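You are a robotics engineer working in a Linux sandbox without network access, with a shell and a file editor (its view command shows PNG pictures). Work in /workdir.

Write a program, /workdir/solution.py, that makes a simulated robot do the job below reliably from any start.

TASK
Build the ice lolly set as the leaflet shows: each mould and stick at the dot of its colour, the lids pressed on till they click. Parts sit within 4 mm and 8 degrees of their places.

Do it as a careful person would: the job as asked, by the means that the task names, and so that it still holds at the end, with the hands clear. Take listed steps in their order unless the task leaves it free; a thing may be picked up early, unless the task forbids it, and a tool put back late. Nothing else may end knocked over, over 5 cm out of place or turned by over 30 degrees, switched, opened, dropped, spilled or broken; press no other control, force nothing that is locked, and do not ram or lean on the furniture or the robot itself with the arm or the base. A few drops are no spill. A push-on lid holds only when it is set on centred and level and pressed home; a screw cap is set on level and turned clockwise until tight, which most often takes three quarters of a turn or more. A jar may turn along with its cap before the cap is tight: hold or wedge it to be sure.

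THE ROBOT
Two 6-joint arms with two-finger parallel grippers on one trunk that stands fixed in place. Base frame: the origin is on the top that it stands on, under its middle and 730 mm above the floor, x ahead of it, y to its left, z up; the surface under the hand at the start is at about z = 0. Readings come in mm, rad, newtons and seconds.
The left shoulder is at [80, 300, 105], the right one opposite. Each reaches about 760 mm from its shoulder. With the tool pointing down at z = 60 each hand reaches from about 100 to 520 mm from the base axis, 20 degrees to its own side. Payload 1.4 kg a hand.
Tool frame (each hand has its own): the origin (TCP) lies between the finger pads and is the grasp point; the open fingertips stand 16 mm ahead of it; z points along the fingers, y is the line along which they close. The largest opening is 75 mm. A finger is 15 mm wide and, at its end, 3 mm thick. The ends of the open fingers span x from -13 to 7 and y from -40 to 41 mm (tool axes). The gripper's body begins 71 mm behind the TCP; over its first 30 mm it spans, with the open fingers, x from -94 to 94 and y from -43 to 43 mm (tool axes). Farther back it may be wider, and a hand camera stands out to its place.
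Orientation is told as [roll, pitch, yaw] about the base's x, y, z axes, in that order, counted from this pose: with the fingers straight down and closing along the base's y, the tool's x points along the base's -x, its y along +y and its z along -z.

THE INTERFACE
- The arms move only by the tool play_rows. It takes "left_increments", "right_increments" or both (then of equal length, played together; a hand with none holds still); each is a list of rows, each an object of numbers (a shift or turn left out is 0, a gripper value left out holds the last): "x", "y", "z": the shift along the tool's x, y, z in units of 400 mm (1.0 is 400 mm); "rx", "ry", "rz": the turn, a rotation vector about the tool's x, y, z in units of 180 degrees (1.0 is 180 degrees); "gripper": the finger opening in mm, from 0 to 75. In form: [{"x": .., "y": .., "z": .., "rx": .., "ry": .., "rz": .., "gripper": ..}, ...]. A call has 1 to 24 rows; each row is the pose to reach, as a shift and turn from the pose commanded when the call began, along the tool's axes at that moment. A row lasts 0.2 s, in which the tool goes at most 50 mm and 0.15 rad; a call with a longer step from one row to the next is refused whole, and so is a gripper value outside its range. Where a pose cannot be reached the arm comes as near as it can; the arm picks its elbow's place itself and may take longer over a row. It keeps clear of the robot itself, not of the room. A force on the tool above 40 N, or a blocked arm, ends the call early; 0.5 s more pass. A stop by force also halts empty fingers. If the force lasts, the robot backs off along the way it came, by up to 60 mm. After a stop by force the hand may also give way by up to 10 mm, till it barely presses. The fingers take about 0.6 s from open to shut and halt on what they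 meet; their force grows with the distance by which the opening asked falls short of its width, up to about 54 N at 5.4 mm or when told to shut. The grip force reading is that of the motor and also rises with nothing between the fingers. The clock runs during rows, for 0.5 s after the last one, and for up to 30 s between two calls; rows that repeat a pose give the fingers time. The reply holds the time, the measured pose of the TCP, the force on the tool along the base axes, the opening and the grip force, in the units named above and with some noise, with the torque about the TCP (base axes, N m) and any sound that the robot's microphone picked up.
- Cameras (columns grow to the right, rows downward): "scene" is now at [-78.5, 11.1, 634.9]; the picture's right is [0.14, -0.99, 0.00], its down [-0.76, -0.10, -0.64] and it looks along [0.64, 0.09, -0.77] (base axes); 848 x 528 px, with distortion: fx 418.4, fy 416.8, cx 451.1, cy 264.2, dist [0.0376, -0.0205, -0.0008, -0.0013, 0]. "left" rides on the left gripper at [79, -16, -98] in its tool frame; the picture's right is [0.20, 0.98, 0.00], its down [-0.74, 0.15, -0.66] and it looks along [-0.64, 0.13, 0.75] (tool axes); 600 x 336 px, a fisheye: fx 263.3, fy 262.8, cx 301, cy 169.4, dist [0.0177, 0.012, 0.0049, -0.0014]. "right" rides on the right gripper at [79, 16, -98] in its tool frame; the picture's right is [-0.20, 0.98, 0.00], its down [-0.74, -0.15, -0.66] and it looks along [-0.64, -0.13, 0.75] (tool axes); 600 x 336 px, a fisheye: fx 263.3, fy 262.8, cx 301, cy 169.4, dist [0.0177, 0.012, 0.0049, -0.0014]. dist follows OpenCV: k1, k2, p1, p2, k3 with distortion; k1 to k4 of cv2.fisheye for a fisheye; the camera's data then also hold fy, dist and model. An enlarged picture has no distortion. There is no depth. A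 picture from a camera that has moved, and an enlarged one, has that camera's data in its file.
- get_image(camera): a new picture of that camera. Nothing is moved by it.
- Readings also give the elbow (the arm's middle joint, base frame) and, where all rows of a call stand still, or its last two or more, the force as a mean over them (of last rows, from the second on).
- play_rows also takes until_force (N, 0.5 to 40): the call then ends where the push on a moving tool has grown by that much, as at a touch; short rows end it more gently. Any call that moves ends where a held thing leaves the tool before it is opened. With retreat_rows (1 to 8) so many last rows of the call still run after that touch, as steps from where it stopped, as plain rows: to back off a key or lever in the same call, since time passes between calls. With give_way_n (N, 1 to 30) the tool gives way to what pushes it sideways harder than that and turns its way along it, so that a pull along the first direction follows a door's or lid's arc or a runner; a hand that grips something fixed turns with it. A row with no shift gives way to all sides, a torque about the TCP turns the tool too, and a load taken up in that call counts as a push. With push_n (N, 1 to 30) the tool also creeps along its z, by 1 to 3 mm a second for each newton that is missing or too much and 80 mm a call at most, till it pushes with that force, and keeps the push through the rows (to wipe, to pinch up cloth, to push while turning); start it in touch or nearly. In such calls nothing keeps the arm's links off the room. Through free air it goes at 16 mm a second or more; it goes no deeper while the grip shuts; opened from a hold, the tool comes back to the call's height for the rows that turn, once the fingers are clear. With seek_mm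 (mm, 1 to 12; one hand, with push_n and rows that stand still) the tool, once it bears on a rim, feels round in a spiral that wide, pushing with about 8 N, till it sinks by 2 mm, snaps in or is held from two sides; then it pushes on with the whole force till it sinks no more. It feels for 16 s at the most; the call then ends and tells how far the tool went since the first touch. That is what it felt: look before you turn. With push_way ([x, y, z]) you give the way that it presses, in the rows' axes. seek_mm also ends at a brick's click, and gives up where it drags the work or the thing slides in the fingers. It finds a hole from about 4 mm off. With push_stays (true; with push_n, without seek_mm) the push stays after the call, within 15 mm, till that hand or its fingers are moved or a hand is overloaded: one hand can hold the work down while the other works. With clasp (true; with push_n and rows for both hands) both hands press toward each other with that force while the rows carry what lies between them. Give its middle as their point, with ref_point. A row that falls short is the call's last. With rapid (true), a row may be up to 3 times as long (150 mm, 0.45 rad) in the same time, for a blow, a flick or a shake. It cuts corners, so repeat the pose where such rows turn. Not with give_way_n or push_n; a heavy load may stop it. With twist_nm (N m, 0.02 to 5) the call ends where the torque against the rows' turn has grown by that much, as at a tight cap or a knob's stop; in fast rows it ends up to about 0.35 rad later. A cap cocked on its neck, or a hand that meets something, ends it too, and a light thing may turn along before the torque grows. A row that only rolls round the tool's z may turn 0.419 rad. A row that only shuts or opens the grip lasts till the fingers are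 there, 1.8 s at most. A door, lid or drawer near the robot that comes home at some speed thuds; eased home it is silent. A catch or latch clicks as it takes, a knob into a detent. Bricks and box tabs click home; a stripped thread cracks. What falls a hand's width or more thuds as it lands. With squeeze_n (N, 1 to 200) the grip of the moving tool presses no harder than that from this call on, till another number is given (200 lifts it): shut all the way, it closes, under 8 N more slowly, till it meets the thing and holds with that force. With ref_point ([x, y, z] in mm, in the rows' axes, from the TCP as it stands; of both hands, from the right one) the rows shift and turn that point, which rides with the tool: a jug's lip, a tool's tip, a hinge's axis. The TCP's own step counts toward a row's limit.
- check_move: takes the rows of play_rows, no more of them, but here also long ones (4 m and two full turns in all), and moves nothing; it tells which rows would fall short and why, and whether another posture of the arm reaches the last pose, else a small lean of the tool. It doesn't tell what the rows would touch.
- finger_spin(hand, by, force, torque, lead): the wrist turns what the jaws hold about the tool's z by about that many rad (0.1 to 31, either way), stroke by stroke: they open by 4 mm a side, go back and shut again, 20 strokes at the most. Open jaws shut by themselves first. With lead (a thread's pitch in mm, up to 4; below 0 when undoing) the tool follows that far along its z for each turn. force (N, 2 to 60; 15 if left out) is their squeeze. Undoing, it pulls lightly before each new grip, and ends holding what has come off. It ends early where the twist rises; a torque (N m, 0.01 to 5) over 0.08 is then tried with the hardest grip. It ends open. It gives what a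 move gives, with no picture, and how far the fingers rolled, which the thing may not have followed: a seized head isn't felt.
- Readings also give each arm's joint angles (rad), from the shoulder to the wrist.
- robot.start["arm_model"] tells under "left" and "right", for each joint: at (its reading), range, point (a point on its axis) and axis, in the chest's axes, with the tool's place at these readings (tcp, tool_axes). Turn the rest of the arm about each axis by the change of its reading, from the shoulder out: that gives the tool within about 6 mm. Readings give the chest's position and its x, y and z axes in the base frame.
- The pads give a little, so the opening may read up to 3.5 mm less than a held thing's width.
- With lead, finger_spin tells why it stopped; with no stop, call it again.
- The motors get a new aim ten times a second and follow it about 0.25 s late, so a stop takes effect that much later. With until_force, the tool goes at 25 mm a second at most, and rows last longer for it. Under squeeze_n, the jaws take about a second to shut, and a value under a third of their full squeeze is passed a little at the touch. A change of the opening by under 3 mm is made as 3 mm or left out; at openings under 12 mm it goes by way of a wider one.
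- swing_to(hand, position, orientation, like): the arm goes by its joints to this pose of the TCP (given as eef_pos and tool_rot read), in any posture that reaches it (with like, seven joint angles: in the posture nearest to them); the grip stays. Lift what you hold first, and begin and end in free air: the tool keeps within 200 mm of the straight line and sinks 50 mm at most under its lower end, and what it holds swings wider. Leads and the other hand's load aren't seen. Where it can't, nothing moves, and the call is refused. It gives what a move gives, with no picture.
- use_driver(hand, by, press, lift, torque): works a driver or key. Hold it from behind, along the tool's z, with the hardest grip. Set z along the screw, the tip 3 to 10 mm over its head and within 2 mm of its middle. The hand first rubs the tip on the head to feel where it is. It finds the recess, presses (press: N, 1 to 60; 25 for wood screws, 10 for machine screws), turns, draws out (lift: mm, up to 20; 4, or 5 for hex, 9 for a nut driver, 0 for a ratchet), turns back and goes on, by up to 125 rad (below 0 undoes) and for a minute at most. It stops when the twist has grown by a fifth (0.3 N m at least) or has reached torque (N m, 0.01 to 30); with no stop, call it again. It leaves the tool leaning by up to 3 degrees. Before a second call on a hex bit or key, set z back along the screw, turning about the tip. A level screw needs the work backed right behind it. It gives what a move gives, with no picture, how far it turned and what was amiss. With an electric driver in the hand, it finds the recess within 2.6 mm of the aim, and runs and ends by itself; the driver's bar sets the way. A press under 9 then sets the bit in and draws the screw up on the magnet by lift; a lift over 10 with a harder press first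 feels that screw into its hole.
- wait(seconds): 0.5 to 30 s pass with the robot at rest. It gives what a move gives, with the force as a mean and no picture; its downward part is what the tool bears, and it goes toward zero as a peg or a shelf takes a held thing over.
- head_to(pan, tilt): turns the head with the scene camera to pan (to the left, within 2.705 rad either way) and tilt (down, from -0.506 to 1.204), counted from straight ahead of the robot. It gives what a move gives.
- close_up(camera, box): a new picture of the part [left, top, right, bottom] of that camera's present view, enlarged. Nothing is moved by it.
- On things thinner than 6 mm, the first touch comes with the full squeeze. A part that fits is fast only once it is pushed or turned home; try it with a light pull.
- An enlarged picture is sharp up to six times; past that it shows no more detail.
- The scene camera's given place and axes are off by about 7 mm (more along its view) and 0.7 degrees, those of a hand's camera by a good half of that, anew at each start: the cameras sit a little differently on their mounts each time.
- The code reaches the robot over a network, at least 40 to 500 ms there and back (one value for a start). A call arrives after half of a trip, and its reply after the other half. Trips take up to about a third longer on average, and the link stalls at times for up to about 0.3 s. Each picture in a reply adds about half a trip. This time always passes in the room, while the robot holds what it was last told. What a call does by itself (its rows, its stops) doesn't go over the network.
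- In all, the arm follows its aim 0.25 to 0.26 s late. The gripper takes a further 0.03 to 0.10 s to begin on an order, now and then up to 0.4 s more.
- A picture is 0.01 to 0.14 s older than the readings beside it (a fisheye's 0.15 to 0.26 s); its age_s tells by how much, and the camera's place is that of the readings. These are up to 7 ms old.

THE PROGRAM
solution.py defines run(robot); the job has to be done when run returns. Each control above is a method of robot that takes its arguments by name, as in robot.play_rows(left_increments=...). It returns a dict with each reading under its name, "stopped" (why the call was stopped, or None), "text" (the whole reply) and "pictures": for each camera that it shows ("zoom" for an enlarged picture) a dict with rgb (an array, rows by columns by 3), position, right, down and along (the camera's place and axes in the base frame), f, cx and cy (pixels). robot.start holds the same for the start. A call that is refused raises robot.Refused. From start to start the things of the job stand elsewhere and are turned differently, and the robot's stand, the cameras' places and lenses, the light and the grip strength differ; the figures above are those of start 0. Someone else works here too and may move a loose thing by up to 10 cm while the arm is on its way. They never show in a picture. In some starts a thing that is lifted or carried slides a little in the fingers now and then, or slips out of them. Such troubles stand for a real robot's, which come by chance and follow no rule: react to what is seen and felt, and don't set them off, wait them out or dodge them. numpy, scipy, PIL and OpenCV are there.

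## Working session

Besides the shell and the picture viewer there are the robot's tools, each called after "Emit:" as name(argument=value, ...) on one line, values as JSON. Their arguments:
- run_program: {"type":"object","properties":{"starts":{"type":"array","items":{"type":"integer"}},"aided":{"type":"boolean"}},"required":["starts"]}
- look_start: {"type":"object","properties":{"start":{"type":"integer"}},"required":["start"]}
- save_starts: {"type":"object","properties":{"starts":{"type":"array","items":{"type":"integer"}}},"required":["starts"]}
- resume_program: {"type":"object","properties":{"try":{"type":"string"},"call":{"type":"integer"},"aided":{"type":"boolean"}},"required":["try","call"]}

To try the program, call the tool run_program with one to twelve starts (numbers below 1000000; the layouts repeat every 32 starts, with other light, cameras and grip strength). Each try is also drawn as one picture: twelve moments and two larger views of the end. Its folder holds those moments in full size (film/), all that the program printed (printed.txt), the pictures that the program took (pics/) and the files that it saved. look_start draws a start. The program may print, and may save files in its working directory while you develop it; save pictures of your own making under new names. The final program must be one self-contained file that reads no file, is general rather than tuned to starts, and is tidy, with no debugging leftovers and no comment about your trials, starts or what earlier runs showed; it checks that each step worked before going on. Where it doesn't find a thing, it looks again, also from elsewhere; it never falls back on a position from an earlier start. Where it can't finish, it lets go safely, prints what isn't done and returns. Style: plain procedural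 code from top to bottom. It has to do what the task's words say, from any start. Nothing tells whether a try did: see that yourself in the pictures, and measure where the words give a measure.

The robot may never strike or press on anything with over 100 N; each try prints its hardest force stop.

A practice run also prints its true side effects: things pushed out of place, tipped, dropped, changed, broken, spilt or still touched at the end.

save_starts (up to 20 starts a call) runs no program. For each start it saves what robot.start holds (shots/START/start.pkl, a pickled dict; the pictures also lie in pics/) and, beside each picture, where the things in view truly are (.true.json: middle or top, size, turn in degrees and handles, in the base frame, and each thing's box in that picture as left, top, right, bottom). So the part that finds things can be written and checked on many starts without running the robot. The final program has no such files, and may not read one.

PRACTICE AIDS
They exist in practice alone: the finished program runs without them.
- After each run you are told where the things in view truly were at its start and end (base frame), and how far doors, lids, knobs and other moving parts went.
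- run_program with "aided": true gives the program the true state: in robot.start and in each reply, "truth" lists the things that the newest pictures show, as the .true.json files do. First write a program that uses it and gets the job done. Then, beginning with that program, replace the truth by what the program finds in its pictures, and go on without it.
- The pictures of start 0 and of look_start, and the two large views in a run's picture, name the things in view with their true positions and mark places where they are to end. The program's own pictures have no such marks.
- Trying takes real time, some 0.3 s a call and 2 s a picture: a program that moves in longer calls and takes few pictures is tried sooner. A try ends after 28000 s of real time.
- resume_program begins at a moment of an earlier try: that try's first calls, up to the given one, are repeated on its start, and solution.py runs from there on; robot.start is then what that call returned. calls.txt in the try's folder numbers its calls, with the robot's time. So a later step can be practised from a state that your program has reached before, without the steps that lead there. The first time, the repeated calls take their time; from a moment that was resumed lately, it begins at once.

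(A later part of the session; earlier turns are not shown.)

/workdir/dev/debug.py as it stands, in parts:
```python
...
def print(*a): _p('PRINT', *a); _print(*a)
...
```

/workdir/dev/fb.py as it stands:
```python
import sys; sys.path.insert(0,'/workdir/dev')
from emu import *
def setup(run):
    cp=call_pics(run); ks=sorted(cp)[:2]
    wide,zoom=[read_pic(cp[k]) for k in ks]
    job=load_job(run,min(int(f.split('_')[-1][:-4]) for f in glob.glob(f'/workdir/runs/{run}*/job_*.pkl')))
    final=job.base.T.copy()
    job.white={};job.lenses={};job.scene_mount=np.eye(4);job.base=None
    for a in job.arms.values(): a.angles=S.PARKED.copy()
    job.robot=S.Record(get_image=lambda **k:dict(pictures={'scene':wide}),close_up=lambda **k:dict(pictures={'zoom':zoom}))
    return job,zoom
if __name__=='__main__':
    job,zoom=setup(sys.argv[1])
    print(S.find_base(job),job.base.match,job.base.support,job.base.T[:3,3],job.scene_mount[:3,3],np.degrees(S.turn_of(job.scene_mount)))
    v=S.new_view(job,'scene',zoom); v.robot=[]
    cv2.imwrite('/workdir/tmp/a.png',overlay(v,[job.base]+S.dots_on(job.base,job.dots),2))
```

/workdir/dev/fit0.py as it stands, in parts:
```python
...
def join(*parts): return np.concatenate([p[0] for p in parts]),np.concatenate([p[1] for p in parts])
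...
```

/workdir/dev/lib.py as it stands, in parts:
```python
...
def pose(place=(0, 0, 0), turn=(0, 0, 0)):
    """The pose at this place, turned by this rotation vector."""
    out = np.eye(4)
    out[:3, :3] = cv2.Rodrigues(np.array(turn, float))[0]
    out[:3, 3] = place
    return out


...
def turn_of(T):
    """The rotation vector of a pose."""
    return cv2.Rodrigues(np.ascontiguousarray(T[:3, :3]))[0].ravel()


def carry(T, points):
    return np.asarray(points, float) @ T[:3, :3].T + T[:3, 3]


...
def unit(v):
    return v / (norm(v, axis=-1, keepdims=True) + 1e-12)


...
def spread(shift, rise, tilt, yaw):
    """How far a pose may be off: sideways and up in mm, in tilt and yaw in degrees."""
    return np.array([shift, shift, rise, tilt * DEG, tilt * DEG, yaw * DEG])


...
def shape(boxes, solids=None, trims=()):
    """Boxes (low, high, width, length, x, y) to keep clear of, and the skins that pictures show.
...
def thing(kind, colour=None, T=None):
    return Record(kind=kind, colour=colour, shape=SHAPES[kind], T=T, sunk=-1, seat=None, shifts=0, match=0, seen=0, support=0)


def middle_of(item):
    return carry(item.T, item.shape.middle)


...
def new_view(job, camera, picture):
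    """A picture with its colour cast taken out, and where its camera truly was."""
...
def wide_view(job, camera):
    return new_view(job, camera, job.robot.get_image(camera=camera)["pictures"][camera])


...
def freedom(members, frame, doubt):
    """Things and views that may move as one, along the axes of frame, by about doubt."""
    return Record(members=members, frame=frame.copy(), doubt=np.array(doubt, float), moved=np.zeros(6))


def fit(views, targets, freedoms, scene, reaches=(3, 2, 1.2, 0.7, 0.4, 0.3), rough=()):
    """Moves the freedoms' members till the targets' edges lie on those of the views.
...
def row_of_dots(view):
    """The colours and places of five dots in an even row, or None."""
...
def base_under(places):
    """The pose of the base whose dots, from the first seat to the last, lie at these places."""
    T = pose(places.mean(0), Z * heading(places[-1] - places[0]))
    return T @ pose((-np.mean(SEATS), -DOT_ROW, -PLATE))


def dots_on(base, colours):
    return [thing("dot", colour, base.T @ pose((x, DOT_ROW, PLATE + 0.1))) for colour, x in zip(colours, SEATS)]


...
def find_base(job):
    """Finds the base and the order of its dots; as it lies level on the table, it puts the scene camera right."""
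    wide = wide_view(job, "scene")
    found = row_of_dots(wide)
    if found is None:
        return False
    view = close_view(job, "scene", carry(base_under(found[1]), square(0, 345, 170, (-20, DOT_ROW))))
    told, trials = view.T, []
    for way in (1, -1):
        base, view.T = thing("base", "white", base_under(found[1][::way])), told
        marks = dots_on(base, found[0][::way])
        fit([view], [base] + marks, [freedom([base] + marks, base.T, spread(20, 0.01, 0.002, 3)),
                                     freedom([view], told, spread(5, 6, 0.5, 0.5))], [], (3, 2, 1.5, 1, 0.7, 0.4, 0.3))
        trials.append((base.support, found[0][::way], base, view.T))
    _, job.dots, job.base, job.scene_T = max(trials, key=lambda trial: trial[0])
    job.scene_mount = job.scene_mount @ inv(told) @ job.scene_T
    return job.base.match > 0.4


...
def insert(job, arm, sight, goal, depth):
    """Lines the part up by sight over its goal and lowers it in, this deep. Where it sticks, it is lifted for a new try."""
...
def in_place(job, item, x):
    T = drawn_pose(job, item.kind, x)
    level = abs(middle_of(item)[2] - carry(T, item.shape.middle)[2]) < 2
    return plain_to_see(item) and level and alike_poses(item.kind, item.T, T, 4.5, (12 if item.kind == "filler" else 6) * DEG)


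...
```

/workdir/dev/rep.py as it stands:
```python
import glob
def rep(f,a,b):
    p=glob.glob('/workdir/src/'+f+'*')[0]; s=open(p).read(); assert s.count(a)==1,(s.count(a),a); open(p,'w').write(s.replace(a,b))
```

View /workdir/tmp/a.png

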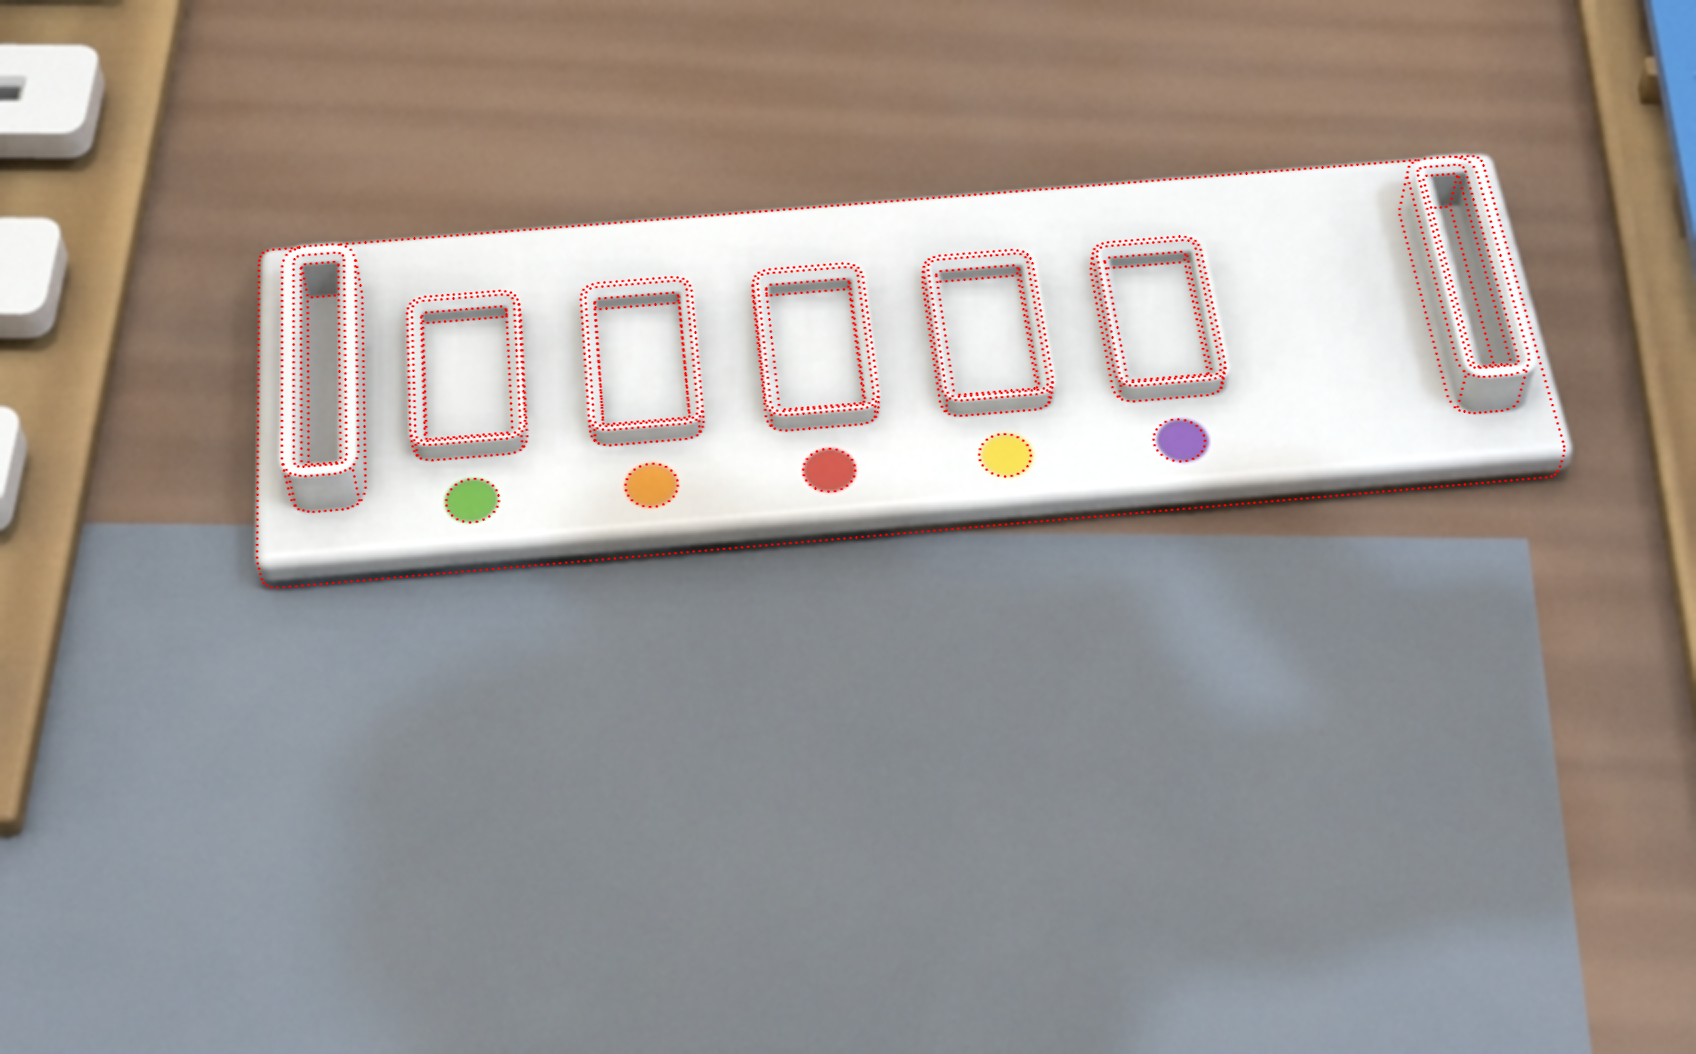

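```bash
cd /workdir; cat > dev/fb2.py <<'EOF'
import sys; sys.path.insert(0,'/workdir/dev')
from fb import *
for d in sorted(glob.glob('/workdir/runs/06[45]_*')+glob.glob('/workdir/runs/05[269]_*')):
    run=d.split('/')[-1]
    try: job,zoom=setup(run)
    except Exception as e: print(run,'x',e); continue
    wide=S.wide_view(job,'scene'); found=S.row_of_dots(wide)
    if found is None: print(run,'no dots'); continue
    S.find_base(job); way=1 if list(job.dots)==list(found[0]) else -1
    job.scene_mount=np.eye(4)
    view=S.new_view(job,'scene',zoom); told=view.T
    out=[]
    span=np.linalg.norm(found[1][-1]-found[1][0])
    for far in (0,-12,12,-6,6):
        t0=time.time()
        base=S.thing('base','white',S.base_under(found[1][::way])); 
        view.T=S.pose(far*S.unit(base.T[:3,3]-told[:3,3]))@told
        marks=S.dots_on(base,found[0][::way])
        S.fit([view],[base]+marks,[S.freedom([base]+marks,base.T,S.spread(20,0.01,0.002,3)),S.freedom([view],told,S.spread(5,6,0.5,0.5))],[],(3,2,1.5,1,0.7,0.4,0.3))
        m=S.inv(told)@view.T
        out.append(f"{base.support:.0f} {base.match:.2f} {m[2,3]:5.1f} {np.degrees(S.turn_of(m))}")
    print(run,f'{span:.1f}',' | '.join(out),f'{time.time()-t0:.1f}s',flush=True)
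EOF
timeout 550 python3 dev/fb2.py
```

```text
052_start128 163.1 3057 0.77   7.9 [-0.5 -0.1  0.1] | 3054 0.77   4.9 [-0.5 -0.1  0.1] | 3053 0.77  10.9 [-0.5 -0.1  0.1] | 3054 0.77   6.4 [-0.5 -0.1  0.1] | 3058 0.77   9.4 [-0.5 -0.1  0.1] 0.1s
052_start129 156.3 2942 0.75 -12.0 [ 0.3 -0.1  0.1] | 2945 0.75 -15.1 [ 0.3 -0.1  0.1] | 2943 0.75  -9.0 [ 0.4 -0.1  0.1] | 2947 0.75 -13.6 [ 0.3 -0.1  0.1] | 2950 0.75 -10.5 [ 0.4 -0.1  0.1] 0.1s
052_start130 157.2 2852 0.77  -9.6 [ 0.  -0.6  0.5] | 2854 0.77 -13.1 [ 0.  -0.6  0.5] | 2835 0.77  -6.2 [ 0.1 -0.6  0.5] | 2850 0.77 -11.3 [ 0.  -0.6  0.5] | 2844 0.77  -7.9 [ 0.1 -0.6  0.5] 0.1s
052_start131 159.5 3039 0.77  -0.9 [ 0.2 -0.3  0.2] | 3035 0.77  -4.2 [ 0.2 -0.3  0.2] | 3019 0.77   2.4 [ 0.3 -0.3  0.2] | 3036 0.77  -2.6 [ 0.2 -0.3  0.2] | 3039 0.77   0.8 [ 0.2 -0.3  0.2] 0.1s
052_start132 163.3 2984 0.77   8.0 [-0.1  0.2 -0.2] | 2987 0.77   4.6 [-0.2  0.2 -0.2] | 2980 0.77  11.4 [-0.1  0.2 -0.2] | 2978 0.77   6.3 [-0.1  0.2 -0.2] | 2984 0.77   9.7 [-0.1  0.2 -0.2] 0.1s
052_start133 160.9 2942 0.77   1.4 [-0.4 -0.2  0.2] | 2944 0.77  -1.9 [-0.4 -0.2  0.2] | 2950 0.77   4.8 [-0.3 -0.2  0.2] | 2944 0.77  -0.3 [-0.4 -0.2  0.2] | 2946 0.77   3.1 [-0.3 -0.2  0.2] 0.1s
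052_start134 162.8 2983 0.76   7.2 [-0.6  0.2 -0.1] | 2996 0.76   4.1 [-0.6  0.2 -0.1] | 2981 0.76  10.2 [-0.6  0.1 -0.1] | 2991 0.76   5.7 [-0.6  0.2 -0.1] | 2979 0.76   8.7 [-0.6  0.1 -0.1] 0.1s
052_start135 162.4 2905 0.77   9.1 [ 0.1 -0.3  0.3] | 2901 0.77   5.4 [ 0.1 -0.3  0.3] | 2905 0.77  12.7 [ 0.1 -0.3  0.3] | 2901 0.77   7.2 [ 0.1 -0.3  0.3] | 2905 0.77  10.9 [ 0.1 -0.3  0.3] 0.1s
052_start136 160.7 2924 0.76  -1.1 [-0.4 -0.1  0.1] | 2928 0.76  -4.0 [-0.5 -0.1  0.1] | 2905 0.76   1.9 [-0.4 -0.1  0.1] | 2928 0.76  -2.6 [-0.5 -0.1  0.1] | 2902 0.76   0.4 [-0.4 -0.1  0.1] 0.1s
052_start137 163.5 3009 0.77   9.6 [-0.1  0.1 -0.1] | 3013 0.77   6.2 [-0.1  0.1 -0.1] | 3009 0.77  13.0 [-0.1  0.1 -0.1] | 3013 0.77   7.9 [-0.1  0.1 -0.1] | 3005 0.77  11.3 [-0.1  0.1 -0.1] 0.1s
052_start138 158.0 2999 0.77  -2.5 [ 0.8 -0.2  0.2] | 2991 0.77  -5.9 [ 0.7 -0.2  0.2] | 2992 0.77   0.9 [ 0.8 -0.2  0.2] | 2995 0.77  -4.2 [ 0.8 -0.2  0.2] | 2999 0.77  -0.8 [ 0.8 -0.2  0.2] 0.1s
052_start156 158.3 2957 0.77  -7.0 [ 0.1  0.3 -0.2] | 2944 0.77 -10.4 [ 0.1  0.3 -0.2] | 2952 0.77  -3.6 [ 0.2  0.2 -0.2] | 2953 0.77  -8.7 [ 0.1  0.3 -0.2] | 2940 0.77  -5.3 [ 0.2  0.2 -0.2] 0.1s
056_start139 159.0 2871 0.77  -3.6 [-0.1 -0.2  0.1] | 2875 0.77  -7.0 [-0.2 -0.2  0.1] | 2872 0.77  -0.3 [-0.1 -0.2  0.1] | 2879 0.77  -5.3 [-0.2 -0.2  0.1] | 2874 0.77  -2.0 [-0.1 -0.2  0.1] 0.1s
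056_start140 156.0 3020 0.78 -14.1 [ 0.  -0.2  0.1] | 3020 0.78 -17.4 [-0.  -0.2  0.1] | 3024 0.78 -10.9 [ 0.  -0.2  0.1] | 3020 0.78 -15.8 [-0.  -0.2  0.1] | 3024 0.78 -12.5 [ 0.  -0.2  0.1] 0.1s
056_start141 160.7 2877 0.74   2.6 [ 0.1 -0.2  0.2] | 2890 0.74  -1.1 [ 0.1 -0.2  0.2] | 2870 0.74   6.2 [ 0.2 -0.2  0.2] | 2883 0.74   0.7 [ 0.1 -0.2  0.2] | 2865 0.74   4.4 [ 0.1 -0.2  0.2] 0.1s
056_start142 157.9 2922 0.77  -2.5 [ 0.8  0.2 -0.2] | 2919 0.77  -6.1 [ 0.8  0.2 -0.2] | 2913 0.77   1.0 [ 0.9  0.2 -0.2] | 2919 0.77  -4.3 [ 0.8  0.2 -0.2] | 2910 0.77  -0.7 [ 0.8  0.2 -0.2] 0.1s
056_start143 160.8 3024 0.77   3.5 [ 0.5 -0.1  0.1] | 3036 0.77   0.1 [ 0.5 -0.1  0. ] | 3026 0.77   6.8 [ 0.5 -0.1  0.1] | 3027 0.77   1.8 [ 0.5 -0.1  0.1] | 3019 0.77   5.1 [ 0.5 -0.1  0.1] 0.1s
056_start144 159.9 3041 0.77  -0.9 [ 0.5  0.2 -0.2] | 3064 0.77  -4.0 [ 0.4  0.2 -0.2] | 3039 0.77   2.2 [ 0.5  0.2 -0.2] | 3051 0.77  -2.5 [ 0.4  0.2 -0.2] | 3043 0.77   0.6 [ 0.5  0.2 -0.2] 0.1s
056_start145 160.8 2930 0.77   0.1 [-0.5 -0.5  0.4] | 2938 0.77  -3.2 [-0.6 -0.5  0.4] | 2944 0.77   3.4 [-0.5 -0.5  0.4] | 2934 0.77  -1.6 [-0.5 -0.5  0.4] | 2953 0.77   1.8 [-0.5 -0.5  0.4] 0.1s
056_start146 159.9 2920 0.77   0.7 [ 0.4  0.  -0. ] | 2928 0.77  -2.7 [ 0.4  0.  -0. ] | 2923 0.77   4.2 [ 0.5  0.  -0. ] | 2924 0.77  -1.0 [ 0.4  0.  -0. ] | 2929 0.77   2.4 [ 0.5  0.  -0. ] 0.1s
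056_start147 160.4 2889 0.77   0.5 [-0.2  0.  -0. ] | 2897 0.77  -3.1 [-0.2  0.  -0. ] | 2880 0.77   4.1 [-0.2  0.  -0. ] | 2889 0.77  -1.3 [-0.2  0.  -0. ] | 2889 0.77   2.3 [-0.2  0.  -0. ] 0.1s
056_start148 158.8 3008 0.76  -3.7 [ 0.1  0.1 -0.1] | 3008 0.76  -7.3 [ 0.1  0.1 -0.1] | 3016 0.76  -0.1 [ 0.1  0.1 -0.1] | 3008 0.76  -5.5 [ 0.1  0.1 -0.1] | 3012 0.76  -1.9 [ 0.1  0.1 -0.1] 0.1s
056_start161 162.3 3070 0.76   5.8 [-0.2 -0.1  0.1] | 3059 0.76   2.8 [-0.2 -0.1  0.1] | 3069 0.76   8.8 [-0.2 -0.1  0.1] | 3069 0.76   4.3 [-0.2 -0.1  0.1] | 3069 0.76   7.3 [-0.2 -0.1  0.1] 0.1s
056_start169 156.3 3010 0.77 -12.0 [ 0.2  0.  -0. ] | 3011 0.77 -15.4 [ 0.2  0.  -0. ] | 3003 0.77  -8.6 [0.3 0.  0. ] | 3010 0.77 -13.7 [ 0.2  0.  -0. ] | 3002 0.77 -10.3 [0.2 0.  0. ] 0.1s
059_start149 no dots
059_start150 161.1 3040 0.76   6.2 [ 0.6 -0.   0. ] | 3036 0.76   3.2 [ 0.5 -0.  -0. ] | 3021 0.76   9.2 [ 0.6 -0.   0. ] | 3040 0.76   4.7 [ 0.5 -0.  -0. ] | 3034 0.76   7.7 [ 0.6 -0.   0. ] 0.1s
059_start151 158.7 2939 0.77  -2.3 [ 0.7 -0.3  0.3] | 2935 0.77  -5.9 [ 0.6 -0.3  0.3] | 2934 0.77   1.2 [ 0.7 -0.3  0.3] | 2938 0.77  -4.1 [ 0.7 -0.3  0.3] | 2943 0.77  -0.5 [ 0.7 -0.3  0.3] 0.1s
059_start152 159.6 3036 0.77  -2.8 [-0.3 -0.3  0.3] | 3045 0.77  -6.1 [-0.3 -0.3  0.3] | 3032 0.77   0.4 [-0.2 -0.4  0.3] | 3046 0.77  -4.4 [-0.3 -0.3  0.3] | 3045 0.77  -1.2 [-0.2 -0.4  0.3] 0.1s
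059_start153 157.9 2973 0.78  -0.6 [ 0.7 -0.1  0.1] | 2978 0.78  -4.4 [ 0.7 -0.1  0. ] | 2971 0.78   3.1 [ 0.8 -0.1  0.1] | 2982 0.78  -2.5 [ 0.7 -0.1  0. ] | 2985 0.78   1.2 [ 0.8 -0.1  0.1] 0.1s
059_start154 157.2 3030 0.78  -4.4 [ 1.1  0.1 -0.1] | 3019 0.78  -7.8 [ 1.1  0.1 -0.1] | 3030 0.78  -1.0 [ 1.2  0.1 -0.1] | 3026 0.78  -6.1 [ 1.1  0.1 -0.1] | 3034 0.78  -2.7 [ 1.1  0.1 -0.1] 0.1s
059_start155 161.8 2855 0.77   7.2 [ 0.1 -0.1  0. ] | 2856 0.77   3.6 [ 0.1 -0.1  0.1] | 2851 0.76  10.7 [ 0.1 -0.1  0. ] | 2859 0.77   5.4 [ 0.1 -0.1  0.1] | 2851 0.76   9.0 [ 0.1 -0.1  0. ] 0.1s
059_start157 161.8 2825 0.77   6.5 [ 0.2 -0.   0. ] | 2814 0.77   2.9 [ 0.2 -0.   0. ] | 2817 0.77  10.0 [ 0.2 -0.   0. ] | 2821 0.77   4.7 [ 0.2 -0.   0. ] | 2817 0.77   8.3 [ 0.2 -0.   0. ] 0.1s
059_start158 162.4 2960 0.77  10.3 [ 0.4 -0.3  0.3] | 2957 0.77   6.8 [ 0.4 -0.3  0.3] | 2958 0.77  13.8 [ 0.4 -0.3  0.3] | 2956 0.77   8.5 [ 0.4 -0.3  0.3] | 2960 0.77  12.1 [ 0.4 -0.3  0.3] 0.1s
059_start159 161.6 2978 0.76   7.5 [ 0.7 -0.2  0.2] | 2982 0.76   4.5 [ 0.7 -0.2  0.2] | 2974 0.76  10.5 [ 0.7 -0.2  0.2] | 2982 0.76   6.0 [ 0.7 -0.2  0.2] | 2978 0.76   9.0 [ 0.7 -0.2  0.2] 0.1s
059_start160 159.4 3048 0.76  -1.7 [ 0.1 -0.   0. ] | 3038 0.76  -4.6 [ 0.1 -0.   0. ] | 3056 0.76   1.3 [ 0.2 -0.   0. ] | 3048 0.76  -3.2 [ 0.1 -0.   0. ] | 3048 0.76  -0.2 [ 0.2 -0.   0. ] 0.1s
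059_start180 159.7 3058 0.78  -6.5 [-0.1  0.3 -0.2] | 3054 0.78 -10.1 [-0.1  0.3 -0.2] | 3058 0.78  -2.9 [-0.1  0.3 -0.2] | 3049 0.78  -8.3 [-0.1  0.3 -0.2] | 3062 0.78  -4.7 [-0.1  0.3 -0.2] 0.1s
064_start175 162.2 2975 0.77   1.8 [-0.7  0.3 -0.2] | 2981 0.77  -1.5 [-0.7  0.3 -0.2] | 2976 0.77   5.1 [-0.7  0.3 -0.2] | 2979 0.77   0.2 [-0.7  0.3 -0.2] | 2975 0.77   3.4 [-0.7  0.3 -0.2] 0.1s
064_start176 156.2 3018 0.75 -10.7 [ 0.1 -0.7  0.6] | 3011 0.75 -13.8 [ 0.  -0.7  0.6] | 2999 0.75  -7.7 [ 0.1 -0.8  0.6] | 3020 0.75 -12.3 [ 0.  -0.7  0.6] | 3007 0.75  -9.2 [ 0.1 -0.8  0.6] 0.1s
064_start177 158.7 2952 0.77  -2.0 [ 0.7 -0.   0. ] | 2955 0.77  -5.4 [ 0.7 -0.   0. ] | 2949 0.77   1.5 [ 0.7 -0.   0. ] | 2956 0.77  -3.7 [ 0.7 -0.   0. ] | 2947 0.77  -0.2 [ 0.7 -0.   0. ] 0.1s
064_start178 159.6 2903 0.77  -3.5 [-0.2  0.3 -0.2] | 2908 0.77  -6.9 [-0.3  0.3 -0.2] | 2907 0.77  -0.0 [-0.2  0.3 -0.2] | 2908 0.77  -5.2 [-0.2  0.3 -0.2] | 2900 0.77  -1.8 [-0.2  0.3 -0.2] 0.1s
064_start179 162.9 2897 0.77   5.7 [-0.5  0.  -0. ] | 2328 0.64  -1.6 [-0.7  0.5 -0.5] | 2899 0.77   9.2 [-0.5  0.  -0. ] | 2906 0.77   3.9 [-0.5  0.  -0. ] | 2899 0.77   7.5 [-0.5  0.  -0. ] 0.1s
064_start181 157.4 2974 0.77  -8.4 [ 0.3 -0.3  0.2] | 3004 0.78 -11.7 [ 0.3 -0.2  0.2] | 2979 0.77  -5.0 [ 0.3 -0.3  0.2] | 2983 0.77 -10.0 [ 0.3 -0.2  0.2] | 2979 0.77  -6.7 [ 0.3 -0.3  0.2] 0.1s
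064_start182 161.6 3034 0.76   1.6 [-0.2  0.3 -0.3] | 3034 0.76  -1.4 [-0.2  0.3 -0.3] | 3034 0.76   4.6 [-0.2  0.3 -0.2] | 3034 0.76   0.1 [-0.2  0.3 -0.3] | 3034 0.76   3.1 [-0.2  0.3 -0.2] 0.1s
064_start183 158.5 2838 0.77  -4.2 [ 0.6  0.6 -0.5] | 2844 0.77  -7.8 [ 0.6  0.6 -0.5] | 2838 0.77  -0.6 [ 0.7  0.6 -0.5] | 2838 0.77  -6.0 [ 0.6  0.6 -0.5] | 2839 0.77  -2.4 [ 0.6  0.6 -0.5] 0.1s
064_start184 161.2 2960 0.77   4.4 [ 0.3  0.  -0. ] | 2964 0.77   1.0 [ 0.2  0.  -0. ] | 2960 0.77   7.7 [ 0.3  0.  -0. ] | 2960 0.77   2.7 [ 0.2  0.  -0. ] | 2960 0.77   6.0 [ 0.3  0.  -0. ] 0.1s
064_start185 160.7 2978 0.77   3.3 [ 0.5  0.4 -0.4] | 2991 0.77  -0.4 [ 0.5  0.4 -0.4] | 2986 0.77   7.0 [ 0.5  0.4 -0.4] | 2989 0.77   1.5 [ 0.5  0.4 -0.4] | 2986 0.77   5.1 [ 0.5  0.4 -0.4] 0.1s
064_start186 161.5 2964 0.77   7.7 [ 0.3 -0.2  0.2] | 2968 0.77   4.4 [ 0.3 -0.2  0.2] | 2968 0.77  11.1 [ 0.3 -0.2  0.2] | 2967 0.77   6.1 [ 0.3 -0.2  0.2] | 2964 0.77   9.4 [ 0.3 -0.2  0.2] 0.1s
064_start187 160.1 2892 0.77  -5.3 [-0.3 -0.1  0.1] | 2892 0.77  -8.8 [-0.3 -0.1  0.1] | 2892 0.77  -1.7 [-0.2 -0.1  0.1] | 2892 0.77  -7.1 [-0.3 -0.1  0.1] | 2896 0.77  -3.5 [-0.2 -0.1  0.1] 0.1s
065_start188 160.6 3007 0.77   0.8 [ 0.4  0.4 -0.3] | 3005 0.77  -2.6 [ 0.3  0.4 -0.4] | 3002 0.77   4.1 [ 0.4  0.4 -0.3] | 3010 0.77  -0.9 [ 0.3  0.4 -0.4] | 3002 0.77   2.5 [ 0.4  0.4 -0.3] 0.1s
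065_start189 159.6 2901 0.77  -0.4 [ 0.2  0.4 -0.3] | 2903 0.77  -4.0 [ 0.2  0.4 -0.3] | 2912 0.77   3.2 [ 0.3  0.4 -0.3] | 2903 0.77  -2.2 [ 0.2  0.4 -0.3] | 2910 0.77   1.4 [ 0.3  0.4 -0.3] 0.1s
065_start190 161.3 2916 0.77   2.5 [-0.2 -0.5  0.4] | 2913 0.77  -1.1 [-0.2 -0.5  0.4] | 2908 0.77   6.0 [-0.2 -0.5  0.4] | 2911 0.77   0.7 [-0.2 -0.5  0.4] | 2916 0.77   4.2 [-0.2 -0.5  0.4] 0.1s
065_start191 159.0 3090 0.76  -2.1 [ 0.8 -0.1  0.1] | 3090 0.76  -5.1 [ 0.7 -0.1  0.1] | 3090 0.76   1.0 [ 0.8 -0.1  0.1] | 3086 0.76  -3.6 [ 0.8 -0.1  0.1] | 3085 0.76  -0.6 [ 0.8 -0.1  0.1] 0.1s
065_start192 162.0 3050 0.76   5.6 [-0.1 -0.1  0.1] | 3051 0.76   2.8 [-0.1 -0.1  0.1] | 3046 0.76   8.5 [-0.  -0.1  0.1] | 3054 0.76   4.2 [-0.1 -0.1  0.1] | 3042 0.76   7.1 [-0.1 -0.1  0.1] 0.1s
065_start193 159.6 3104 0.77  -3.7 [-0.   0.3 -0.2] | 3104 0.77  -6.6 [-0.1  0.3 -0.2] | 3100 0.76  -0.7 [ 0.   0.3 -0.2] | 3104 0.77  -5.2 [-0.   0.3 -0.2] | 3099 0.76  -2.2 [-0.   0.3 -0.2] 0.1s
065_start194 158.1 2936 0.77  -0.7 [ 1.   0.2 -0.2] | 2944 0.77  -4.2 [ 1.   0.2 -0.2] | 2930 0.77   2.8 [ 1.   0.2 -0.2] | 2934 0.77  -2.4 [ 1.   0.2 -0.2] | 2933 0.77   1.1 [ 1.   0.2 -0.2] 0.1s
065_start200 156.8 2975 0.76  -9.3 [ 0.6 -0.1  0.1] | 2983 0.76 -12.3 [ 0.6 -0.1  0. ] | 2988 0.76  -6.2 [ 0.6 -0.1  0.1] | 2988 0.76 -10.8 [ 0.6 -0.1  0.1] | 2981 0.76  -7.7 [ 0.6 -0.1  0.1] 0.1s
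065_start201 161.1 2955 0.77   4.4 [ 0.2  0.  -0. ] | 2967 0.77   1.1 [ 0.2  0.  -0. ] | 2957 0.77   7.8 [ 0.3  0.  -0. ] | 2959 0.77   2.8 [ 0.2  0.  -0. ] | 2953 0.77   6.1 [ 0.2  0.  -0. ] 0.1s
065_start202 165.2 2405 0.66   7.9 [-0.7  0.8 -0.7] | 2139 0.59  -1.8 [-1.   1.1 -1. ] | 2898 0.76  15.8 [-0.4  0.2 -0.2] | 2405 0.66   4.9 [-0.8  0.6 -0.5] | 2899 0.76  14.1 [-0.5  0.2 -0.2] 0.1s
065_start208 162.9 2960 0.76   7.0 [-0.1  0.3 -0.2] | 2973 0.76   3.9 [-0.2  0.3 -0.3] | 2957 0.77  10.1 [-0.1  0.3 -0.2] | 2968 0.76   5.5 [-0.2  0.3 -0.3] | 2957 0.77   8.5 [-0.1  0.3 -0.2] 0.1s
065_start212 161.3 3057 0.78   1.8 [-0.2  0.2 -0.1] | 3065 0.78  -1.7 [-0.3  0.2 -0.1] | 3051 0.78   5.3 [-0.2  0.2 -0.1] | 3069 0.78   0.0 [-0.3  0.2 -0.1] | 3051 0.78   3.5 [-0.2  0.2 -0.1] 0.1s
```

```bash
cd /workdir; cp -r src src_bak11; python3 - <<'EOF'
import sys; sys.path.insert(0,'dev')
from rep import rep
rep('p5','''    for way in (1, -1):
        base, view.T = thing("base", "white", base_under(found[1][::way])), told
        marks = dots_on(base, found[0][::way])''','''    for way, nearer in product((1, -1), (0, -12, 12)):
        base = thing("base", "white", base_under(found[1][::way]))
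        marks, view.T = dots_on(base, found[0][::way]), pose(nearer * unit(middle_of(base) - told[:3, 3])) @ told''')
rep('p5','''trials.append((base.support, found[0][::way], base, view.T))''','''trials.append((base.support - 8 * abs(nearer), found[0][::way], base, view.T))''')
rep('p8','''carry(T, item.shape.middle)[2]) < 2
''','''carry(T, item.shape.middle)[2]) < min(2 + job.failures / 2, 3.5)
''')
EOF
python3 dev/fb.py 065_start201;python3 dev/fb.py 065_start202; for s in 191 193 194; do echo == $s; grep -n -B12 -A8 "PRINT Trying" runs/065_start$s/log.txt | cut -c1-230; done
```

```text
True 0.766990291262136 2955.2082603805056 [381.1  63.7   0. ] [-0.1  2.5  4.4] [ 0.2  0.  -0. ]
True 0.7640142049700697 2898.1294591874685 [386.5   0.7   0. ] [-0.3  1.6 15.8] [-0.4  0.2 -0.2]
== 191
309-[479 554s 586r]     press 8 moved [-0.3 -0.   0.1] high 2.5 clicks 3
310-[480 557s 588r]    TEXT ['heard: snap']
311-[481 558s 589r]     press 22 moved [-0.2  0.2 -1.4] high 1.1 clicks 4
312-[482 559s 590r]     fingers 57.0 -> 57.0 0.1
313-[485 561s 593r]   look place hand [ 1.6 -0.6 -1.   0.1 -0.  -0. ] | [ 0.3 -0.5  0.7 -0.  -0.1 -0.4] | lid 0.92/313 mould 0.60/87
314-[485 561s 593r] PLACED white lid [315.8 113.1  89.2] yaw -81.3 tilt 0.1 m 0.92/313 off [1.  0.4 0.7]
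315-[487 561s 598r] PLAN white lid [191.7 278.2   8.8] yaw 5.7 tilt 10.3 m 0.98/203 x None left cost 10.4 skew 0 tilt 36 ['28 [ 0.  -5.5 21.8] [ 0.   0.6 -0.8]'] 
316-[487 561s 599r]     route left 63 gaps 35 15 15 [-0.9 -0.   2.3  1.3  0.4 -0.4]
317-[490 572s 602r]     settle (3, 2) x 1 z 60.0 left [-0.5 -0.1  0.5] 0.2deg F [1.7 0.  1.7]
318-[492 572s 604r]   look come_to hand [ 1.5 -1.3 -1.6  0.1 -0.  -0. ] | [-0.  -0.2  0.3  0.7 -1.9 -0. ] | lid 1.00/188
319-[493 574s 605r]     settle (1.5, 3) x 1 z 47.1 left [-0.5 -0.2 -0.7] 0.2deg F [ 0.8 -0.8  0.8]
320-[494 575s 605r]    TEXT ["left hand out of reach, approached as far as the arm can: row 2 (row 2: the arm would meet the robot's body; short by 8.0 mm and 0.0 rad)"]
321:[494 575s 605r] PRINT Trying again: the left arm was stopped: out of reach
322-[497 579s 607r]     route left 57 gaps 13 13 30 [ 0.  -0.6  1.2  1.4  0.   0. ]
323-[501 586s 615r] PLAN white lid [191.6 278.    9.1] yaw 5.7 tilt 12.3 m 1.00/188 x -100 left cost 7.7 skew 15 tilt 30 ['48 [ 6.7  0.  21.1] [-0.7  0.  -0.7]'] 
324-[501 586s 615r]     route left 42 gaps 28 8 8 [-0.2  0.2  2.1  1.4  0.   0.1]
325-[503 595s 618r]     settle (3, 2) x 1 z 60.7 left [-1.   0.2 -0.8] 0.2deg F [-0.4  0.2  0.5]
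326-[505 595s 620r]   look come_to hand [ 0.8 -0.8 -1.7 -0.   0.   0.1] | [-0.   0.   0.2 -0.   0.5  0.1] | lid 0.85/331
327-[506 596s 620r]     settle (1.5, 3) x 1 z 47.9 left [0.2 0.1 0. ] 0.3deg F [-0.9  1.1  1.5]
328-[507 598s 621r]     settle (1.1, 4) x 1 z 23.9 left [ 0.4 -0.2 -1.2] 0.3deg F [-0.5 -0.6  2.1]
329-[508 599s 622r]     fingers 0 45 -> 47.6 39.2
== 193
318-[498 695s 693r]   look aim hand [ 0.3  0.8 -0.9  0.2 -0.1  0. ] | [-0.3  0.1  0.4  0.   0.2 -0. ] [ 0.1 -0.6 -0.   0.  -0.  -0.3] | lid 0.89/213 base 0.42/587 deck 0.96/814 mould 0.66/44 mould 0.90/161 mould 0.85/248 lid 0.85/
319-[499 699s 694r]     settle (2, 2) x 1 z 122.0 left [ 0.7 -0.2 -1.1] 0.1deg F [ 2.7 -0.6  1.8]
320-[500 700s 695r]     settle (1.2, 3) x 1 z 113.0 left [ 0.9 -0.4  0. ] 0.1deg F [1.3 0.4 0.6]
321-[502 700s 699r]   look aim hand [-0.7  0.8 -0.8  0.2  0.1 -0.2] | [ 0.1 -0.  -0.   0.  -0.   0. ] [ 0.  -0.3  0.   0.  -0.  -0.1] | lid 0.88/205 base 0.41/577 deck 0.97/749 mould 0.57/44 mould 0.76/96 mould 0.84/221 lid 0.88/1
322-[505 705s 702r]     settle (0.6, 7) x 3 z 110.0 left [ 0.  -0.3 -0.2] 0.1deg F [0.7 0.8 0.2]
323-[508 710s 706r]     press 8 moved [-0.4  0.3  0.4] high 1.7 clicks 3
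324-[509 712s 708r]    TEXT ['heard: snap']
325-[510 714s 710r]     press 22 moved [-0.2  0.1 -1.7] high 0.0 clicks 4
326-[511 715s 711r]     fingers 57.0 -> 57.0 0.0
327-[514 717s 714r]   look place hand [-0.9  0.2 -1.1  0.1  0.  -0.1] | [ 0.1 -0.2  0.3 -0.1  0.2 -0.3] | lid 0.90/293 mould 0.60/71
328-[514 717s 714r] PLACED white lid [315.7 101.8  88.8] yaw -78.3 tilt 0.2 m 0.90/293 off [-0.7 -0.6  0.3]
329-[516 717s 718r]     route left 41 gaps 32 31 31 [ 0.  -0.6  1.2  1.4  0.   0. ]
330:[517 724s 722r] PRINT Trying again: no lid can be taken hold of
331-[521 728s 731r] PLAN DRAG white lid [150.3 312.4   7.5] yaw -217.8 tilt 0.0 m 0.97/178 right 9.418506995485671 [-12.9 -70.7] [-29.7  55.9 -77.4]
332-[521 728s 731r]     route right 102 gaps 21 18 18 [ 1.2  1.   0.8  0.8  0.5 -2. ]
333-[524 745s 736r]     settle (3, 2) x 1 z 66.9 left [-0.  -0.3  1.2] 0.2deg F [0.5 1.4 0.3]
334-[526 745s 738r]   look come_to hand [ 0.2 -1.1 -4.7  0.   0.  -0.1] | [-0.  -0.5  0.5  0.3  0.1  0.1] | lid 1.00/247
335-[527 747s 739r]     settle (1.5, 3) x 1 z 54.3 left [0.7 0.3 0.5] 0.2deg F [0.3 2.2 1.1]
336-[530 750s 741r]     settle (1.2, 3) x 3 z 35.3 left [0.6 0.3 2.2] 0.1deg F [-1.1 -1.3 -0.5]
337-[533 754s 742r]     press 3 moved [-0.1 -0.4 -0.6] high None clicks 4
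338-[538 762s 749r]   look leave hand [-1.6 -1.5 -0.4  0.   0.  -0. ] | [ 3.7  2.9  0.1 -0.2  0.3 -4. ] | lid 0.86/300
339-[540 762s 757r] PLAN white lid [141.1 244.1   7.6] yaw -221.7 tilt 0.4 m 0.86/300 x -100 right cost 6.2 skew 10 tilt 39 ['48 [-9.7  0.  19.2] [ 0.6  0.  -0.8]'] 
340-[540 762s 758r]     route right 107 gaps 23 6 6 [1.3 0.9 0.8 1.  0.5 0.8]
341-[543 780s 763r]     settle (3, 2) x 1 z 56.3 left [0.3 2.  4.5] 0.7deg F [2.6 7.  0.1]
342-[545 780s 766r]   look come_to hand [-0.8  1.1  0.3  0.2  0.1  0.1] | [ 0.4 -1.   0.  -5.8 -6.  -0.4] | lid 0.24/241
343-[545 780s 766r] FORGET come_to white lid [141.4 243.1  20.3] yaw -38.9 tilt 175.9 m 0.64/210
344:[545 780s 766r] PRINT Trying again: the white lid is not where it was
345-[547 785s 768r]     route right 86 gaps 16 16 27 [ 0.  -0.6  1.2  1.4  0.   0. ]
346-[552 793s 775r]   stand [-0.1 -0.   0.  -0.  -0.  -0. ] 0.30
347-[555 793s 779r] survey ('scene',) missing []
348-[555 793s 779r]     white lid [142.9 246.1   7.5] yaw -221.9 tilt 0.0 m 1.00/205
349-[556 793s 786r] PLAN white lid [142.9 246.1   7.5] yaw -221.9 tilt 0.0 m 1.00/205 x -100 right cost 6.1 skew 6 tilt 38 ['48 [-9.4  0.  19.1] [ 0.6  0.  -0.8]'] 
350-[556 793s 786r]     route right 88 gaps 24 7 7 [1.3 0.9 0.8 1.  0.6 0.9]
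351-[559 812s 792r]     settle (3, 2) x 1 z 56.1 left [-0.7  0.2 -2.4] 0.4deg F [0.9 5.1 0.7]
352-[561 812s 795r]   look come_to hand [ 0.9  1.4 -3.6  0.  -0.   0.1] | [-0.2 -0.3  0.5  0.5  0.5  0.1] | lid 0.85/291
== 194
396-[631 724s 753r]     settle (1.2, 3) x 2 z 186.6 left [-0.2  0.1  0.5] 0.2deg F [ 3.3 -2.4  2. ]
397-[633 724s 757r]   look aim hand [ 0.  -1.3  0.1 -0.  -0.   0. ] | [ 0.1 -0.  -0.1 -0.  -0.1  0. ] [-0.  -0.1  0.   0.   0.  -0. ] | stick 0.95/274 base 0.33/100 deck 1.00/591 mould 0.90/36 mould 0.61/49 lid 0.79/137 lid 0.91/1
398-[634 726s 758r]     settle (0.9, 7) x 1 z 183.6 left [ 0.1 -0.1 -0.7] 0.3deg F [ 4.4 -2.9  2.7]
399-[636 728s 759r]     settle (1.2, 2) x 2 z 176.1 left [0.7 0.2 0.5] 0.2deg F [-0.9  0.  -1.5]
400-[637 728s 760r]     settle (1.2, 2) x 1 z 166.1 left [ 1.  -0.2 -0.7] 0.1deg F [ 5.7 -3.5  2.8]
401-[638 730s 761r]     settle (1.2, 2) x 1 z 153.1 left [ 0.   0.1 -0.2] 0.1deg F [ 2.5 -2.1  1.9]
402-[639 731s 763r]     settle (1.2, 2) x 1 z 140.1 left [ 0.3 -0.2  1.1] 0.1deg F [ 4.3 -3.1  2.5]
403-[640 732s 764r]     settle (1.2, 2) x 1 z 127.1 left [-0.5  0.3 -0.3] 0.1deg F [ 4.2 -2.8  2.3]
404-[641 732s 765r]     settle (1.2, 2) x 1 z 120.1 left [-0.5  0.3 -0.2] 0.2deg F [ 1.8 -1.7  1. ]
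405-[642 734s 766r]     fingers 33.0 -> 32.9 0.0
406-[645 736s 769r]   look place hand [-0.1 -1.4  2.2 -0.  -0.   0.1] | [ 1.2 -1.  -0.  -0.5 -1.1 -6.8] | stick 0.86/155 lid 0.85/193
407-[645 736s 769r] FAILED purple stick [389.3 -58.7  85. ] yaw -95.8 tilt 1.2 m 0.86/155 off [2.4 0.8 0. ]
408:[645 736s 769r] PRINT Trying again: the purple stick is not in its place
409-[646 738s 770r]     route left 52 gaps 20 20 29 [ 0.  -0.6  1.2  1.4  0.   0. ]
410-[649 742s 774r] PLAN purple stick [389.3 -58.7  85. ] yaw -95.8 tilt 1.2 m 0.86/155 x 60 right cost 2.5 skew 0 tilt 40 ['24 [ 5.9  0.  84.9] [-0.6  0.  -0.8]'] 
411-[649 742s 774r]     route right 42 gaps 28 17 17 [0.5 0.2 1.5 1.  0.6 0.9]
412-[651 748s 776r]     settle (3, 2) x 1 z 158.0 left [-1.   0.8  0.7] 0.3deg F [1.7 0.8 1.4]
413-[653 748s 778r]   look come_to hand [-0.1 -1.7 -0.5 -0.1 -0.   0. ] | [-0.4  2.5 -0.1  0.8  1.   5.5] | stick 0.82/185
414-[655 751s 779r]     settle (1.5, 3) x 2 z 144.9 left [-0.8  1.1 -0.2] 0.2deg F [ 0.3 -0.9  0.1]
415-[657 753s 780r]     settle (1.1, 4) x 2 z 120.9 left [0.  0.9 0.5] 0.2deg F [1.7 0.1 0.3]
416-[658 754s 781r]     fingers 0 45 -> 22.9 40.1
```

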